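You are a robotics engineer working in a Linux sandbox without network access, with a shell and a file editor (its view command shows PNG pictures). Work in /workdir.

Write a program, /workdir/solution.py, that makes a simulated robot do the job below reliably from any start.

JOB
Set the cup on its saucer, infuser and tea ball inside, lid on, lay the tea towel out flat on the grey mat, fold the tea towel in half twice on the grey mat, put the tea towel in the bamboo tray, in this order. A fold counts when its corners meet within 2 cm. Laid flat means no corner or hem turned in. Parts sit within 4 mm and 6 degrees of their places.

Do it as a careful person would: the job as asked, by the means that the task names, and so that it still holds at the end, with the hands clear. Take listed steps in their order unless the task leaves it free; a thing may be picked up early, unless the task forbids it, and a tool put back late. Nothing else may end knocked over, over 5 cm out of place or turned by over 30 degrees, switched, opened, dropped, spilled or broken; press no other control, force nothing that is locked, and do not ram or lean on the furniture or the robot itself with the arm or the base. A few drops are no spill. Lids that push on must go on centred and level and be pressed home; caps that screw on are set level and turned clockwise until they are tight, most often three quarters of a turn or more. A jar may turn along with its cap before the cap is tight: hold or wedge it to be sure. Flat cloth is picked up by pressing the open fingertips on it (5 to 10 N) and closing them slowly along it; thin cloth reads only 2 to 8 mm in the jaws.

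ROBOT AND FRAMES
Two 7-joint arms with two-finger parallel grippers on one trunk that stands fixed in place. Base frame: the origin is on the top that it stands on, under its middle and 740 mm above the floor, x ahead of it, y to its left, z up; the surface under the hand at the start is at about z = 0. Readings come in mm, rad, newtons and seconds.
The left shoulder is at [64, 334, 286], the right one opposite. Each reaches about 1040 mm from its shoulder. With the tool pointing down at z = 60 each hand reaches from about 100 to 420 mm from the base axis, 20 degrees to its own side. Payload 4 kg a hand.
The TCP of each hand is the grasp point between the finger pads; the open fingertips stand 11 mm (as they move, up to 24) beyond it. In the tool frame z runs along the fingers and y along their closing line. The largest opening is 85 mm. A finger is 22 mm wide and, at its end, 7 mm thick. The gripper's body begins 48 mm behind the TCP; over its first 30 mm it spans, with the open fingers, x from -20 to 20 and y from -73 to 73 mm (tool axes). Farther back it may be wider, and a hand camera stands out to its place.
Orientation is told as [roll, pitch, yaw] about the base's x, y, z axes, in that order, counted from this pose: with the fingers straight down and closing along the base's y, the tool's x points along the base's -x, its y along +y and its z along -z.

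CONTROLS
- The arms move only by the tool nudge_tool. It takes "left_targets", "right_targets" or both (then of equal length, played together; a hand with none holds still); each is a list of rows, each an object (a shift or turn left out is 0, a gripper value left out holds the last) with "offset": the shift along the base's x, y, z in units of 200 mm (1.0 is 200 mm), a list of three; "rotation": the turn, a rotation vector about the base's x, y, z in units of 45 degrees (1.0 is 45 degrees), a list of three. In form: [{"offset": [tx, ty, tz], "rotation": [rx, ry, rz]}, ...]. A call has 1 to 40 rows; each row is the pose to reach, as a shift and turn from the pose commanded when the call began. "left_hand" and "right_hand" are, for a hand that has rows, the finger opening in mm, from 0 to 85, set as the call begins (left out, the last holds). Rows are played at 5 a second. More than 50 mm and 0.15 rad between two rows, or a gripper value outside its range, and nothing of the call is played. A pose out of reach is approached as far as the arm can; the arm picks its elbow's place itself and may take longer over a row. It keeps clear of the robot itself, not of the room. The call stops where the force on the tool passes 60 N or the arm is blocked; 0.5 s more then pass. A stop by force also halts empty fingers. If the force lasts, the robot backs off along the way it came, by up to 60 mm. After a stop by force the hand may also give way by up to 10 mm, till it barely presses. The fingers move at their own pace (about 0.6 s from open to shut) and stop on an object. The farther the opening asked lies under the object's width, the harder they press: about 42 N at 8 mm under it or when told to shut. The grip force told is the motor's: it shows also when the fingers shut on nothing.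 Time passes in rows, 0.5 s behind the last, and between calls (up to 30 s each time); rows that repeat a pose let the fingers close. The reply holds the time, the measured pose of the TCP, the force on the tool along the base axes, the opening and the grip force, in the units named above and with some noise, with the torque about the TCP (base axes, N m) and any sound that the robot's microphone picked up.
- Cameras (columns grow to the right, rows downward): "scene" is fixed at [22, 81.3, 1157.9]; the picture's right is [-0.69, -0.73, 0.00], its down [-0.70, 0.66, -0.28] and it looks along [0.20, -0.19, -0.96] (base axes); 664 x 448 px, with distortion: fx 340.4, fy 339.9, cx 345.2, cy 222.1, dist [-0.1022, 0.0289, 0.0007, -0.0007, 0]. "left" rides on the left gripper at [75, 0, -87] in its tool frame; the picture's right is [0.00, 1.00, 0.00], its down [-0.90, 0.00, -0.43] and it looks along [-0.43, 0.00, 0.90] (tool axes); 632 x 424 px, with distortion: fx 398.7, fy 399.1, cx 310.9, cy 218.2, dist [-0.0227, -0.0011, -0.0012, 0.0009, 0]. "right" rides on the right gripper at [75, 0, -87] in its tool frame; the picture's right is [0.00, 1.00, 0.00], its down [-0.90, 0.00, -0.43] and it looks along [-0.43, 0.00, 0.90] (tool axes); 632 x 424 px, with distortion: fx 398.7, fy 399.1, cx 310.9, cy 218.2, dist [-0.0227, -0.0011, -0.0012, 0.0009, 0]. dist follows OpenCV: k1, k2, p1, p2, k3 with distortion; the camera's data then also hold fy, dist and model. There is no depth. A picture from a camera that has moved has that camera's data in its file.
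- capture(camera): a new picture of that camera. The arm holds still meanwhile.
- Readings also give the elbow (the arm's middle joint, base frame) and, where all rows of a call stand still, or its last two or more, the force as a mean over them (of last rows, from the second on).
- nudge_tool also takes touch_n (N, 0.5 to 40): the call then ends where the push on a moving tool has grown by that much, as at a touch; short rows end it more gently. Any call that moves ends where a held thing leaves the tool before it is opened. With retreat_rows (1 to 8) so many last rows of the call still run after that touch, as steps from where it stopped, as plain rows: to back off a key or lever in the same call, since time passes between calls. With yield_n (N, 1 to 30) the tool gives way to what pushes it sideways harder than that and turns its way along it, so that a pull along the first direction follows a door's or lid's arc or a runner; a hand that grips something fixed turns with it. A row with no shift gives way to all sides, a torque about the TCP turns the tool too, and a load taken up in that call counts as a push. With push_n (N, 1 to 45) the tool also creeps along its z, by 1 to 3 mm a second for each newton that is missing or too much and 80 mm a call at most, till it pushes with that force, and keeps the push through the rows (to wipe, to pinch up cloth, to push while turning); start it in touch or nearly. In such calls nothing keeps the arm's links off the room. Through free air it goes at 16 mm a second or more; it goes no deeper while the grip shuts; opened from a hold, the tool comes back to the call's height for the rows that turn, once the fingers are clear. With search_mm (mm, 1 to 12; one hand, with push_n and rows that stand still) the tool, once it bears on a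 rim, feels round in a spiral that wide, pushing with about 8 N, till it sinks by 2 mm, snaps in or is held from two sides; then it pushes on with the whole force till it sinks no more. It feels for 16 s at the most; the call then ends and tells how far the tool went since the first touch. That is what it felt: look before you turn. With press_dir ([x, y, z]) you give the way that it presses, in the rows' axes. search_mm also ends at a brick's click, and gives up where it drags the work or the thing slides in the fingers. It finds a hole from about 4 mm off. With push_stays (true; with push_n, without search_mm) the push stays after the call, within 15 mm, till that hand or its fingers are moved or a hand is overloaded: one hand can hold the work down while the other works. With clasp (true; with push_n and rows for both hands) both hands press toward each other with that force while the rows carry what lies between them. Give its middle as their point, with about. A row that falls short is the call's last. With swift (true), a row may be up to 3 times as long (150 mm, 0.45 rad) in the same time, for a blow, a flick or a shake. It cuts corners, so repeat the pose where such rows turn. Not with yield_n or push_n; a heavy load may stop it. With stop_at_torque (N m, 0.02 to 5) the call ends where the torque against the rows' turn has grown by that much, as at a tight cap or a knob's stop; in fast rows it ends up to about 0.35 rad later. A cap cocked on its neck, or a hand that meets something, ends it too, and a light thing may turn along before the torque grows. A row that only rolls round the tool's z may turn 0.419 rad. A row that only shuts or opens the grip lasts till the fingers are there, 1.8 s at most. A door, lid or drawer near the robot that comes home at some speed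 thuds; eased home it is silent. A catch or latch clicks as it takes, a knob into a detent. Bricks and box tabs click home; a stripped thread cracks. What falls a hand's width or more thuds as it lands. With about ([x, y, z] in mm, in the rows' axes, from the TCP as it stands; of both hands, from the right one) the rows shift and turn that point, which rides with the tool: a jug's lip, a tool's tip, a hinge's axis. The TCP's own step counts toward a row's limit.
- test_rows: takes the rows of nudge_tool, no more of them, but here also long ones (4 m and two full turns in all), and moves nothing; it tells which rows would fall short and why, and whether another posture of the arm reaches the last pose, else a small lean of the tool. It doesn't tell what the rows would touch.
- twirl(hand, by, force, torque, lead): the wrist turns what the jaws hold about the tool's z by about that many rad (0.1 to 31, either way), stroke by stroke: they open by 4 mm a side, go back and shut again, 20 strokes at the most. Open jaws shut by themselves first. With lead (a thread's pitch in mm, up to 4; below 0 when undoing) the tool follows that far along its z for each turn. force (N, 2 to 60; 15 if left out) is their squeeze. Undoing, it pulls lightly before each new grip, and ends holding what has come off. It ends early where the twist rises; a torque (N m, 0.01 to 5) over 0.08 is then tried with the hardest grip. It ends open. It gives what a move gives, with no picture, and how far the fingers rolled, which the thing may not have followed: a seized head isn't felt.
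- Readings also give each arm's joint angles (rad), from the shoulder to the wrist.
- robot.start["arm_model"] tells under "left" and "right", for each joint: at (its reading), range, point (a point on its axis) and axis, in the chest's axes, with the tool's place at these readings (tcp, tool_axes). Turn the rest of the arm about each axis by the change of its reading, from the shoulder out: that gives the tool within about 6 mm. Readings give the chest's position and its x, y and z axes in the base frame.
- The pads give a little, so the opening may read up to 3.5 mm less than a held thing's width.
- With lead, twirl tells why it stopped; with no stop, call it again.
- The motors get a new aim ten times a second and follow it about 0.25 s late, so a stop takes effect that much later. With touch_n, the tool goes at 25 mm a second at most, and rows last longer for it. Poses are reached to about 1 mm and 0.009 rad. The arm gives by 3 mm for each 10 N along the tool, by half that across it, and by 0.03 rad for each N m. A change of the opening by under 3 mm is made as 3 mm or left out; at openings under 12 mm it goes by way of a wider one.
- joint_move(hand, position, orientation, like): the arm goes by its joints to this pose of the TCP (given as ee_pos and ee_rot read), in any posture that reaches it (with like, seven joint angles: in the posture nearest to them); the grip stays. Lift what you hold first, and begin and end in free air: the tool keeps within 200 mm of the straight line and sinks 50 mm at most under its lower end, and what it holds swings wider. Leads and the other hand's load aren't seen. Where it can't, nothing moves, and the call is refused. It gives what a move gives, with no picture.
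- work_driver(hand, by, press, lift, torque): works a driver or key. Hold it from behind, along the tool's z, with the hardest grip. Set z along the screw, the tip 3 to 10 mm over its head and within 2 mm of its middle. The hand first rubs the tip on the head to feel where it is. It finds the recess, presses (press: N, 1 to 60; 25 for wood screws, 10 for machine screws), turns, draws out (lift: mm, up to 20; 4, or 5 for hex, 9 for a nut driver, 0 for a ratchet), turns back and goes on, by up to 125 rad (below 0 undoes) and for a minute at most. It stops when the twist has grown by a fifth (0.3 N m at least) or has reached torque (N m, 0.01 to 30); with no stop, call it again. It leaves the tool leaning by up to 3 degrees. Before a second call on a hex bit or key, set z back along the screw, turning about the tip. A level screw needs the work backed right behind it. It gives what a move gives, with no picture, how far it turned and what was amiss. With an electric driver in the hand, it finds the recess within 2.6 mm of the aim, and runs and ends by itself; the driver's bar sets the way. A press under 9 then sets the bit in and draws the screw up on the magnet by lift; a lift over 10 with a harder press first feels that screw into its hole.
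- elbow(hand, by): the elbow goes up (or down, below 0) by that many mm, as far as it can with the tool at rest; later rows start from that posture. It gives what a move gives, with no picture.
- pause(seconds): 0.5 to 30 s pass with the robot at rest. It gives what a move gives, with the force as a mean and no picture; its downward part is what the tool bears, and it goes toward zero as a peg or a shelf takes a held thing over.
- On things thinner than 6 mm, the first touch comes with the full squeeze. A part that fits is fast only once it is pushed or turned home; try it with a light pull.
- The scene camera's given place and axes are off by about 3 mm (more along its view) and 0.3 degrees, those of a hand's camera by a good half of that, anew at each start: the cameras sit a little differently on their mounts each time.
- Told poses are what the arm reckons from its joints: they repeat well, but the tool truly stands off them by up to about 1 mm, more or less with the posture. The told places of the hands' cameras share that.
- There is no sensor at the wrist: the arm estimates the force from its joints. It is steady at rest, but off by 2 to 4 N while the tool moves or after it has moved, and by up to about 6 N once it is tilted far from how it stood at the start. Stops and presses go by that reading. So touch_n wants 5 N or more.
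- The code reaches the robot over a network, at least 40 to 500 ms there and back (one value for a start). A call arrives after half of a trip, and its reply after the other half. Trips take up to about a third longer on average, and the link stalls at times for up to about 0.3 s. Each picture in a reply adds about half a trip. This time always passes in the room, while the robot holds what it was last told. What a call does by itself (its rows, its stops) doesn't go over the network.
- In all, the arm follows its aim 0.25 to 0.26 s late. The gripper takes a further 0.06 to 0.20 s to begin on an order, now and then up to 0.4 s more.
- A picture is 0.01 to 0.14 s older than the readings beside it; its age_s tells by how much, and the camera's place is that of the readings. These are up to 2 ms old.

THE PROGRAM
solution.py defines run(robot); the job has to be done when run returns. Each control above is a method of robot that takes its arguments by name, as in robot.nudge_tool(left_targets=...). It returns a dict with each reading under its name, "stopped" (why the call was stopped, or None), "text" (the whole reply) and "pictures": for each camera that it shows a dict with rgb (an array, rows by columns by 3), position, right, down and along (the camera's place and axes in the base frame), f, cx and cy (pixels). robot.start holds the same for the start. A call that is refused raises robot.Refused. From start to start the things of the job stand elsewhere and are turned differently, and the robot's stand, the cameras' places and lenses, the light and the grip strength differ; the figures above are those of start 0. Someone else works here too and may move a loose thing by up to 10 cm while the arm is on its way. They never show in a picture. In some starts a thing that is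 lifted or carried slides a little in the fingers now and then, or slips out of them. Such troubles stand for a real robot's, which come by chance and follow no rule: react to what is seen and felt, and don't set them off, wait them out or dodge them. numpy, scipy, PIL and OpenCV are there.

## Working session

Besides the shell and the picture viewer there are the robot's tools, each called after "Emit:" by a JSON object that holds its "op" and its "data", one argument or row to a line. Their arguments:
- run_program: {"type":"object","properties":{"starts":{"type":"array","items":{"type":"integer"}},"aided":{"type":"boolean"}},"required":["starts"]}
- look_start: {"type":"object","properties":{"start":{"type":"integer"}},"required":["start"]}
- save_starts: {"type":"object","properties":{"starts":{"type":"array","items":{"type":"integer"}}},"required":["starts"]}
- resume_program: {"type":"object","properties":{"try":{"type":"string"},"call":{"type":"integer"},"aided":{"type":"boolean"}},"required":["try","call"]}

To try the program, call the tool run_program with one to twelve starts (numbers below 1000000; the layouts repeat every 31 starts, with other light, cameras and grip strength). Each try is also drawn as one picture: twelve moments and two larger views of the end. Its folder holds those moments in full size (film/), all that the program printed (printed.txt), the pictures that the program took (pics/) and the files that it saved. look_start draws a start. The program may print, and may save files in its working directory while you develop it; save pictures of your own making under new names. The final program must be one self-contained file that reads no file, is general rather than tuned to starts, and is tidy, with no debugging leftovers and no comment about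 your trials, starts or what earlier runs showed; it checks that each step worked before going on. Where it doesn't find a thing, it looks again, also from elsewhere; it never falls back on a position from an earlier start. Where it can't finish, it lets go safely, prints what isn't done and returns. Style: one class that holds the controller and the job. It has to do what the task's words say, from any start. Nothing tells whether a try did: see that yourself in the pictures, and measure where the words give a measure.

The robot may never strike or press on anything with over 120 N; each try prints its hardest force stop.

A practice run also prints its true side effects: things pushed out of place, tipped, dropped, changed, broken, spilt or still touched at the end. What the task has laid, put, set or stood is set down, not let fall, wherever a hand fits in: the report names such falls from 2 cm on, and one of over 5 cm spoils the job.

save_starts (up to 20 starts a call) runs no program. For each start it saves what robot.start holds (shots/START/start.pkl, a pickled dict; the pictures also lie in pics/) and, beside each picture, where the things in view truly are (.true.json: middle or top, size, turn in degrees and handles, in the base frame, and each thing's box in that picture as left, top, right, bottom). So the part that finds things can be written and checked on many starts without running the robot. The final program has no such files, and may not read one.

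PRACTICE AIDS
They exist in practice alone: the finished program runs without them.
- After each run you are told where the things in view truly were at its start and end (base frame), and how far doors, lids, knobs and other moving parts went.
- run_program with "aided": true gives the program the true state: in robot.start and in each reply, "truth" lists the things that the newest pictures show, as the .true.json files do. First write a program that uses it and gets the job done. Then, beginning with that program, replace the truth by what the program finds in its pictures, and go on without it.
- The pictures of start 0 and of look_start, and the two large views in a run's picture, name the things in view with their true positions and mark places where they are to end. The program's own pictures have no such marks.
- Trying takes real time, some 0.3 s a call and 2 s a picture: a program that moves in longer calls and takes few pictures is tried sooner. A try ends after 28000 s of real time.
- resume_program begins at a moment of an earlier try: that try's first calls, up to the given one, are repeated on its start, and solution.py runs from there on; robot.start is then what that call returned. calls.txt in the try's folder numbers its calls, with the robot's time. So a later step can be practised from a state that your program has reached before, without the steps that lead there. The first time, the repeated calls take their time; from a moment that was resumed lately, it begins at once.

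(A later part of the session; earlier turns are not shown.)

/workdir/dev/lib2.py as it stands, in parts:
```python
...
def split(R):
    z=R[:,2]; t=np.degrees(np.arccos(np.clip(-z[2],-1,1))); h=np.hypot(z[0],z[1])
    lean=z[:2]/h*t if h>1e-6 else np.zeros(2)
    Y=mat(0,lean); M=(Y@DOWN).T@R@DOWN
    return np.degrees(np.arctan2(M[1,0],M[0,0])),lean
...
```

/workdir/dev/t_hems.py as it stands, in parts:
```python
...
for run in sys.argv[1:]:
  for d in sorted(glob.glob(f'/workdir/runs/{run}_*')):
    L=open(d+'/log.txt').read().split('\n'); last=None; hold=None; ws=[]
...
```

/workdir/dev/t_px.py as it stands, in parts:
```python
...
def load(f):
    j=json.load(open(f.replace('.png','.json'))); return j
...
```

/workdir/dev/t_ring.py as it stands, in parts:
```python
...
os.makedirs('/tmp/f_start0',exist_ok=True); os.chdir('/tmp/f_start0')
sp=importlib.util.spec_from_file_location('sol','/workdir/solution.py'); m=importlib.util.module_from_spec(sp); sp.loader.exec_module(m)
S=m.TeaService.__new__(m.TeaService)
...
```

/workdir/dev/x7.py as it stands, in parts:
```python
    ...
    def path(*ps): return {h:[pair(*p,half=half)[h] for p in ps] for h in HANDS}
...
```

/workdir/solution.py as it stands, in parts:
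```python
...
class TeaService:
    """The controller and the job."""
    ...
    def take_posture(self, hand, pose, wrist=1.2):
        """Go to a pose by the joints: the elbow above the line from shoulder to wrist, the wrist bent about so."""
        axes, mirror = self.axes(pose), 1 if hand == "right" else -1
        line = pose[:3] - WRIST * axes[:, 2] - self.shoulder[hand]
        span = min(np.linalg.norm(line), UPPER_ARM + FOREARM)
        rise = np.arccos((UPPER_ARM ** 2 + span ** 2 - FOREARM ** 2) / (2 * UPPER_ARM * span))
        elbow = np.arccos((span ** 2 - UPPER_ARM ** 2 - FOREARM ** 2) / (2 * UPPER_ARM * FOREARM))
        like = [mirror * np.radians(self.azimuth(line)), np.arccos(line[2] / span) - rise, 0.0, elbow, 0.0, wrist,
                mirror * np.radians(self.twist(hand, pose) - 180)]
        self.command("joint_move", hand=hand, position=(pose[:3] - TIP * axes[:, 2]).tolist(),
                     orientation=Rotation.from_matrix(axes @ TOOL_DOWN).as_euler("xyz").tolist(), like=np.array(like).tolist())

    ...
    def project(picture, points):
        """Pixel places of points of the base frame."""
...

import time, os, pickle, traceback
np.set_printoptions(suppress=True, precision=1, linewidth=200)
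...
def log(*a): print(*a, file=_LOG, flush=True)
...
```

```bash
cd /workdir/dev; python3 brief.py 132; grep -h "variant\|TRUE\|clamped\|trouble\|Error" ../runs/132_start*/log.txt | cut -c1-150
```

```text
125: (70) search #12:20 DRAG #20:28 D413 #32:44 S241 #44:70 search #48:70 S250 #62:95 OK FOLD1 #75:50 spread=11 FOLD2 #84:48 spread=10 #91:49 #96:48 #98:11 #100:25 #108:27 spread=28 TRAY #118:27 spread=27 #120:27 #127:27 #132:26 #134:9 #136:26 #144:27 spread=21 DONE 328.1 real 1356
129: (70) search #12:32 DRAG #20:49 S259 #32:87 S266 #46:98 OK FOLD1 #59:50 spread=20 FOLD2 #68:51 spread=28 #75:50 #80:48 #82:10 #84:25 #92:26 spread=25 TRAY #102:26 spread=32 #104:26 #111:26 #116:24 #118:10 #120:24 #128:27 spread=28 DONE 302.0 real 1244
131: (70) search #12:19 DRAG !! the towel is not in the fingers #21:20 search #25:20 DRAG #33:47 D462 #45:53 S269 #57:98 OK FOLD1 #70:51 spread=6 FOLD2 #79:50 spread=18 !! the folded towel is not to be seen DONE 196.0 real 764
134: (62) search #12:21 DRAG #20:37 L349 #32:87 S253 #44:98 search #48:98 far S291 #62:92 far S261 #76:98 OK FOLD1 #89:51 spread=12 FOLD2 #99:50 spread=20 #106:50 #111:48 #113:11 #115:25 #123:26 spread=15 TRAY #133:26 spread=23 #135:26 #142:26 #147:25 #149:9 #151:26 #159:28 spread=34 DONE 346.8 real 1414
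136: (62) search #12:25 DRAG #20:44 D442 #32:51 L313 #44:72 S263 #56:60 search #60:60 S280 #74:82 search #78:82 S259 #93:58 DRAG #102:48 D437 #114:49 L314 #126:92 S255 #138:97 search #142:97 far S269 #156:98 OK FOLD1 #169:51 spread=30 FOLD2 #179:51 spread=35 #186:50 #191:48 #193:10 #195:25 #203:25 spread=21 TRAY #213:26 spread=21 #215:26 #222:26 #227:26 #229:9 #231:25 #239:27 spread=19 DONE 552.8 real 2298
148: (62) search #12:19 DRAG #20:25 S237 #32:39 search #36:39 DRAG #44:38 D447 #56:51 L325 #68:92 S253 #80:97 search #84:97 far S264 #98:98 search #102:98 #104:98 #106:98 OK FOLD1 #119:50 spread=25 FOLD2 #129:50 spread=37 !! the folded towel is not to be seen DONE 319.4 real 1341
154: (62) search #12:28 DRAG #20:46 D467 #32:51 !! the towel is not in the fingers #44:51 search #48:51 DRAG #56:47 D434 #68:52 S273 #80:71 search #84:71 S258 #98:97 OK FOLD1 #111:51 spread=21 FOLD2 #120:50 spread=21 #127:51 #132:48 #134:10 SHORT! !! fell short DONE 372.8 real 1463
155: (70) search #12:25 DRAG #20:46 D437 #32:54 L325 #44:71 S292 #56:78 search #60:78 S273 #74:91 far S272 #88:91 far S278 #102:100 OK FOLD1 #115:53 spread=22 FOLD2 #125:51 spread=29 #132:50 #137:47 #139:10 #141:25 #149:27 spread=21 TRAY #159:26 spread=27 #161:26 #168:26 #173:25 #175:10 #177:25 #185:27 spread=18 DONE 494.5 real 2004
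157: (70) search #12:17 #14:17 DRAG #23:35 D439 #35:50 S252 #47:88 search #51:88 #53:88 #55:88 S265 #69:98 OK FOLD1 #82:51 spread=9 FOLD2 #92:50 spread=10 #99:50 #104:48 #106:10 #108:27 #116:27 spread=38 TRAY #126:27 spread=36 #128:27 #135:27 #140:26 #142:9 #144:26 #152:27 spread=36 DONE 335.8 real 1410
163: (70) search #12:21 DRAG #21:31 D428 #33:54 S273 #45:96 search #49:96 #51:96 OK FOLD1 #65:51 spread=25 FOLD2 #74:50 spread=26 #81:51 #86:49 #88:10 #90:26 #98:27 spread=43 TRAY #108:27 spread=43 #110:27 #117:27 #122:26 #124:10 #126:26 #134:27 spread=31 DONE 326.4 real 1219
164: (62) search #12:21 #14:21 DRAG #22:37 D442 #34:44 L309 #46:78 S201 #58:83 S276 #72:99 OK FOLD1 #85:50 spread=13 FOLD2 #94:49 spread=19 #101:50 #106:48 #108:11 SHORT! !! fell short DONE 292.6 real 1269
170: (62) search #12:19 DRAG !! the towel is not in the fingers #21:19 search #25:19 DRAG #33:39 !! the towel is not in the fingers #45:39 search #49:39 DRAG !! the towel is not in the fingers #58:39 search #62:39 DRAG !! the towel is not in the fingers #72:39 search #76:39 DRAG #85:62 D443 #97:57 SHORT! !! fell short SHORT! #111:30 DRAG #120:40 SHORT! !! fell short #126:40 search #130:40 DRAG #138:39 D392 #151:54 L326 #163:94 S253 #175:87 S252 #189:91 !! time DONE 413.6 real 1555
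>> variant 70
   TRUE fold_once spread 11 [[6, 8], [5, 1], [7, -1]] 0.5 26.0
   TRUE push_to_edge spread 10 [[6, 8], [6, 0], [5, -2]] 0.48 25.0
   PROBE clamped 18 91 l2.5 [398. 341.   8.] [[241, 359, 6], [234, 353, 0], [522, 352, -4], [530, 353, -6]]
   TRUE fold_again spread 28 [[0, 12, -6, -6], [4, -14, 7, 4], [1, 6, 1, 2]] 0.27 29.0
   TRUE push_to_edge spread 27 [[-3, 13, -7, -4], [0, 12, -5, -7], [1, 6, -1, 0]] 0.27 19.0
   PROBE clamped 9 127 l3.7 [320. 340.   8.] [[443, 351, 1], [461, 341, 6], [442, 357, -1], [444, 358, 0]]
   TRUE lay_in_tray spread 21 [[0, 10, -4, -6], [6, -11, 3, 2], [5, 10, 5, 6]] 0.27 23.0
>> variant 70
   TRUE fold_once spread 20 [[-2, -12], [-2, -1], [15, 16]] 0.5 21.0
   TRUE push_to_edge spread 28 [[-2, -12], [8, 2], [25, 25]] 0.51 19.0
   PROBE clamped 23 75 l2.4 [393. 346.   8.] [[235, 357, 14], [239, 354, -12], [528, 359, -4], [518, 359, 17]]
   TRUE fold_again spread 25 [[-6, 0, 1, 6], [6, -1, -6, 1], [1, 4, 7, 22]] 0.26 25.0
   TRUE push_to_edge spread 32 [[-7, 1, 6, 0], [-4, -1, -1, 6], [-8, 4, 6, 22]] 0.26 22.0
   PROBE clamped 13 111 l4.0 [323. 340.   9.] [[434, 359, -9], [443, 357, 4], [450, 356, 6], [444, 351, 22]]
   TRUE lay_in_tray spread 28 [[-8, -2, 4, 6], [1, -4, -3, 6], [5, 10, 14, 29]] 0.27 29.0
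>> variant 70
!! trouble the towel is not in the fingers
   TRUE fold_once spread 6 [[3, 6], [3, 1], [1, 1]] 0.51 10.0
   TRUE push_to_edge spread 18 [[4, 6], [2, 11], [0, 13]] 0.5 10.0
!! trouble the folded towel is not to be seen
>> variant 62
   TRUE fold_once spread 12 [[-3, -4], [-1, -1], [12, 1]] 0.51 13.0
   TRUE push_to_edge spread 20 [[-3, -3], [5, 5], [19, 12]] 0.5 11.0
   PROBE clamped 18 106 l2.4 [384. 340.   7.] [[229, 359, 10], [233, 354, -11], [520, 357, -7], [516, 359, 1]]
   TRUE fold_again spread 15 [[-6, -1, 2, 5], [5, 0, -5, -1], [1, 3, 6, 9]] 0.26 30.0
   TRUE push_to_edge spread 23 [[-7, -2, 5, 3], [-1, -3, 1, 4], [-12, 2, 4, 8]] 0.26 24.0
   PROBE clamped 14 142 l3.9 [320. 340.   7.] [[436, 363, -7], [442, 361, 2], [450, 356, 4], [447, 354, 8]]
   TRUE lay_in_tray spread 34 [[-14, -9, 12, 11], [11, 5, -12, -5], [5, 13, 10, 12]] 0.28 23.0
>> variant 62
   TRUE fold_once spread 30 [[23, 2], [0, 2], [20, 12]] 0.51 21.0
   TRUE push_to_edge spread 35 [[22, 4], [3, 16], [27, 19]] 0.51 21.0
   PROBE clamped 19 186 l2.5 [393. 342.   8.] [[261, 357, 20], [240, 354, -8], [523, 351, -14], [527, 364, 6]]
   TRUE fold_again spread 21 [[-1, 8, -4, -3], [8, -7, 2, -3], [1, 13, 2, 15]] 0.25 21.0
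   TRUE push_to_edge spread 21 [[-8, 7, -2, 3], [0, 8, -4, -3], [0, 13, 2, 15]] 0.26 20.0
   PROBE clamped 7 222 l4.0 [320. 341.   8.] [[439, 356, -2], [456, 347, 12], [445, 359, 2], [452, 357, 14]]
   TRUE lay_in_tray spread 19 [[0, 6, -3, -3], [8, -7, 0, -1], [5, 16, 8, 21]] 0.27 22.0
>> variant 62
   TRUE fold_once spread 25 [[14, 4], [3, 0], [21, 5]] 0.5 22.0
   TRUE push_to_edge spread 37 [[14, 3], [9, 8], [33, 9]] 0.5 21.0
!! trouble the folded towel is not to be seen
>> variant 62
!! trouble the towel is not in the fingers
   TRUE fold_once spread 21 [[6, 14], [3, 16], [-1, 4]] 0.51 12.0
   TRUE push_to_edge spread 21 [[6, 16], [1, 14], [0, -4]] 0.5 9.0
   PROBE clamped 23 127 l2.5 [369. 346.   8.] [[213, 361, -5], [206, 360, -5], [484, 344, 2], [498, 359, -1]]
!! trouble fell short
>> variant 70
   TRUE fold_once spread 22 [[13, 3], [-8, 1], [16, 3]] 0.53 17.0
   TRUE push_to_edge spread 29 [[13, 2], [11, 6], [24, 4]] 0.51 11.0
   PROBE clamped 19 132 l2.4 [392. 343.   7.] [[247, 359, 11], [234, 351, -13], [523, 352, -13], [525, 358, -10]]
   TRUE fold_again spread 21 [[-1, 7, -3, -3], [8, -10, 1, 1], [1, 7, 2, 5]] 0.27 19.0
   TRUE push_to_edge spread 27 [[-11, 10, 0, 0], [3, 6, -4, -4], [-10, 7, 0, 3]] 0.26 19.0
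   PROBE clamped 15 168 l4.1 [324. 342.   8.] [[442, 356, -9], [464, 352, 6], [455, 361, -1], [455, 361, 2]]
   TRUE lay_in_tray spread 18 [[-3, 2, -3, 4], [9, -8, -2, 1], [5, 10, 7, 12]] 0.27 21.0
>> variant 70
   TRUE fold_once spread 9 [[-4, -9], [1, 3], [0, -3]] 0.51 11.0
   TRUE push_to_edge spread 10 [[-4, -8], [8, 1], [6, -5]] 0.5 10.0
   PROBE clamped 18 99 l2.3 [390. 341.   8.] [[238, 359, -7], [242, 352, -13], [531, 357, -1], [523, 357, -6]]
   TRUE fold_again spread 38 [[-21, 16, 2, 3], [13, 13, -14, -12], [6, 15, 3, 14]] 0.27 25.0
   TRUE push_to_edge spread 36 [[-13, -14, 15, 12], [-20, 15, 2, 3], [7, 14, 2, 12]] 0.27 24.0
   PROBE clamped 19 135 l4.0 [319. 341.   9.] [[432, 361, 5], [434, 325, 14], [463, 340, 2], [459, 339, 11]]
   TRUE lay_in_tray spread 36 [[-16, 7, 2, 7], [15, 7, -13, -9], [8, 19, 15, 23]] 0.27 28.0
>> variant 70
   TRUE fold_once spread 25 [[13, 21], [1, 15], [1, 0]] 0.51 12.0
   TRUE push_to_edge spread 26 [[13, 21], [1, 15], [3, -3]] 0.5 12.0
   PROBE clamped 19 81 l2.4 [399. 342.   9.] [[243, 357, -2], [229, 356, -5], [508, 342, 1], [528, 358, -1]]
   TRUE fold_again spread 43 [[1, 6, 4, -10], [-2, -22, 21, 3], [3, 3, 2, 5]] 0.27 33.0
   TRUE push_to_edge spread 43 [[1, 21, -22, 0], [1, 6, 2, -9], [3, 3, 2, 4]] 0.27 20.0
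   PROBE clamped 7 117 l3.5 [315. 341.   8.] [[437, 352, 3], [458, 346, 3], [415, 349, 2], [437, 362, 3]]
   TRUE lay_in_tray spread 31 [[-9, -6, 20, -4], [5, -14, 4, 5], [8, 8, 8, 10]] 0.27 24.0
>> variant 62
   TRUE fold_once spread 13 [[-4, -13], [1, 1], [5, 1]] 0.5 12.0
   TRUE push_to_edge spread 19 [[-6, -14], [10, 1], [15, 3]] 0.49 12.0
   PROBE clamped 21 101 l2.8 [368. 344.   8.] [[210, 361, 4], [216, 354, -11], [506, 356, -12], [492, 356, -8]]
!! trouble fell short
>> variant 62
!! trouble the towel is not in the fingers
!! trouble the towel is not in the fingers
!! trouble the towel is not in the fingers
!! trouble the towel is not in the fingers
!! trouble fell short
!! trouble fell short
!! trouble time
```

```bash
cd /workdir/dev; for k in 125 129 131 134 136 148 154 155 157 163 164; do echo $k $(grep "FLAT? True" ../runs/132_start$k/log.txt | sed 's/.*gaps//') $(grep -h "TRUE fold_once" ../runs/132_start$k/log.txt| cut -c18-); done; cat vv.py; cat > sheet.py <<'EOF'
import sys,glob,re,pickle,cv2,numpy as np
sys.path.insert(0,'/workdir'); 
src=open('/workdir/solution.py').read().split('import time, os')[0]; exec(src)
run=sys.argv[1]; stage=sys.argv[2]; half=int(sys.argv[3]); zoom=float(sys.argv[4]); cols=int(sys.argv[5]); only=sys.argv[6:] 
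S=TeaService.__new__(TeaService); ims=[]
Q=.5**.5
for d in sorted(glob.glob(f'/workdir/runs/{run}_*'),key=lambda d:int(d.split('start')[-1])):
    if only and d.split('start')[-1] not in only: continue
    last=None
    for l in open(d+'/log.txt'):
        if l.startswith('   seen'): last=int(l.split()[1])
        if re.search(stage,l):
            p=pickle.load(open(glob.glob(f'{d}/v{last:02d}_*.pkl')[0],'rb')); cs=p['cs']; c=np.array(p['around'])
            if half<100: c=cs.mean(0)
            n=int(2*half*zoom); a,b=np.meshgrid(np.linspace(-half,half,n),np.linspace(half,-half,n))
            P=np.stack([c[0]+Q*(a+b),c[1]+Q*(b-a),0*a+5],-1); px=S.project(p['picture'],P).astype(np.float32)
            im=cv2.remap(p['picture']['rgb'],px[...,0],px[...,1],cv2.INTER_CUBIC)[:,:,::-1].copy()
            for k,q in enumerate(cs):
                e=q-p['picture']['position']; q=q+e*(5-q[2])/e[2]-c; xy=(int((Q*(q[0]-q[1])+half)*zoom),int((half-Q*(q[0]+q[1]))*zoom)); cv2.circle(im,xy,3,[(0,0,255),(0,255,0),(0,255,255),(255,0,255)][k],-1)
            cv2.putText(im,d.split('start')[-1],(4,18),0,.6,(0,255,255),2); ims.append(im)
while len(ims)%cols: ims.append(0*ims[0])
cv2.imwrite('o.png',np.vstack([np.hstack(ims[i:i+cols]) for i in range(0,len(ims),cols)]))
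EOF
python3 sheet.py 132 'FLAT. True' 215 1.1 4
```

```text
125 [7. 6. 8. 4.] -1/10 2/9 4/1 4/2 spread 11 [[6, 8], [5, 1], [7, -1]] 0.5 26.0
129 [2. 4. 6. 2.] 4/15 -2/1 5/16 7/15 spread 20 [[-2, -12], [-2, -1], [15, 16]] 0.5 21.0
131 [6. 8. 1. 2.] 4/1 8/15 -1/1 2/2 spread 6 [[3, 6], [3, 1], [1, 1]] 0.51 10.0
134 [0. 1. 3. 1.] 0/13 2/12 1/1 -1/7 spread 12 [[-3, -4], [-1, -1], [12, 1]] 0.51 13.0
136 [ 7. 10. 1. 6.] 13/19 11/18 -3/1 10/14 spread 30 [[23, 2], [0, 2], [20, 12]] 0.51 21.0
148 [1. 9. 2. 5.] 1/12 13/17 2/3 7/18 spread 25 [[14, 4], [3, 0], [21, 5]] 0.5 22.0
154 [ 3. 11. 7. 5.] 0/4 15/14 10/1 4/1 spread 21 [[6, 14], [3, 16], [-1, 4]] 0.51 12.0
155 [5. 1. 2. 9.] 9/16 6/15 0/1 14/14 spread 22 [[13, 3], [-8, 1], [16, 3]] 0.53 17.0
157 [6. 2. 1. 1.] 9/17 2/6 0/1 0/1 spread 9 [[-4, -9], [1, 3], [0, -3]] 0.51 11.0
163 [5. 5. 4. 1.] -1/14 9/20 0/1 -3/1 spread 25 [[13, 21], [1, 15], [1, 0]] 0.51 12.0
164 [1. 2. 7. 1.] 5/19 7/14 6/1 0/3 spread 13 [[-4, -13], [1, 1], [5, 1]] 0.5 12.0
import sys,glob,cv2,numpy as np
# vv.py run start:k,k,k start:k ... cols scale
run=sys.argv[1]; cols=int(sys.argv[-2]); sc=float(sys.argv[-1]); ims=[]
for a in sys.argv[2:-2]:
    st,ks=a.split(':')
    for k in ks.split(','):
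        f=glob.glob(f'/workdir/runs/{run}_start{st}/v{int(k):02d}_*.png')
        if not f: continue
        im=cv2.imread(f[0]); h=im.shape[0]
        M=cv2.getRotationMatrix2D((h/2,h/2),45,1); im=cv2.warpAffine(im,M,(h,h))
        im=im[45:-45,60:-60]
        im=cv2.resize(im,None,fx=sc,fy=sc,interpolation=cv2.INTER_AREA); cv2.putText(im,f'{st}:{k}',(3,16),0,.55,(0,255,255),2); ims.append(im)
while len(ims)%cols: ims.append(ims[0]*0)
cv2.imwrite('o.png',np.vstack([np.hstack(ims[i:i+cols]) for i in range(0,len(ims),cols)]))
```

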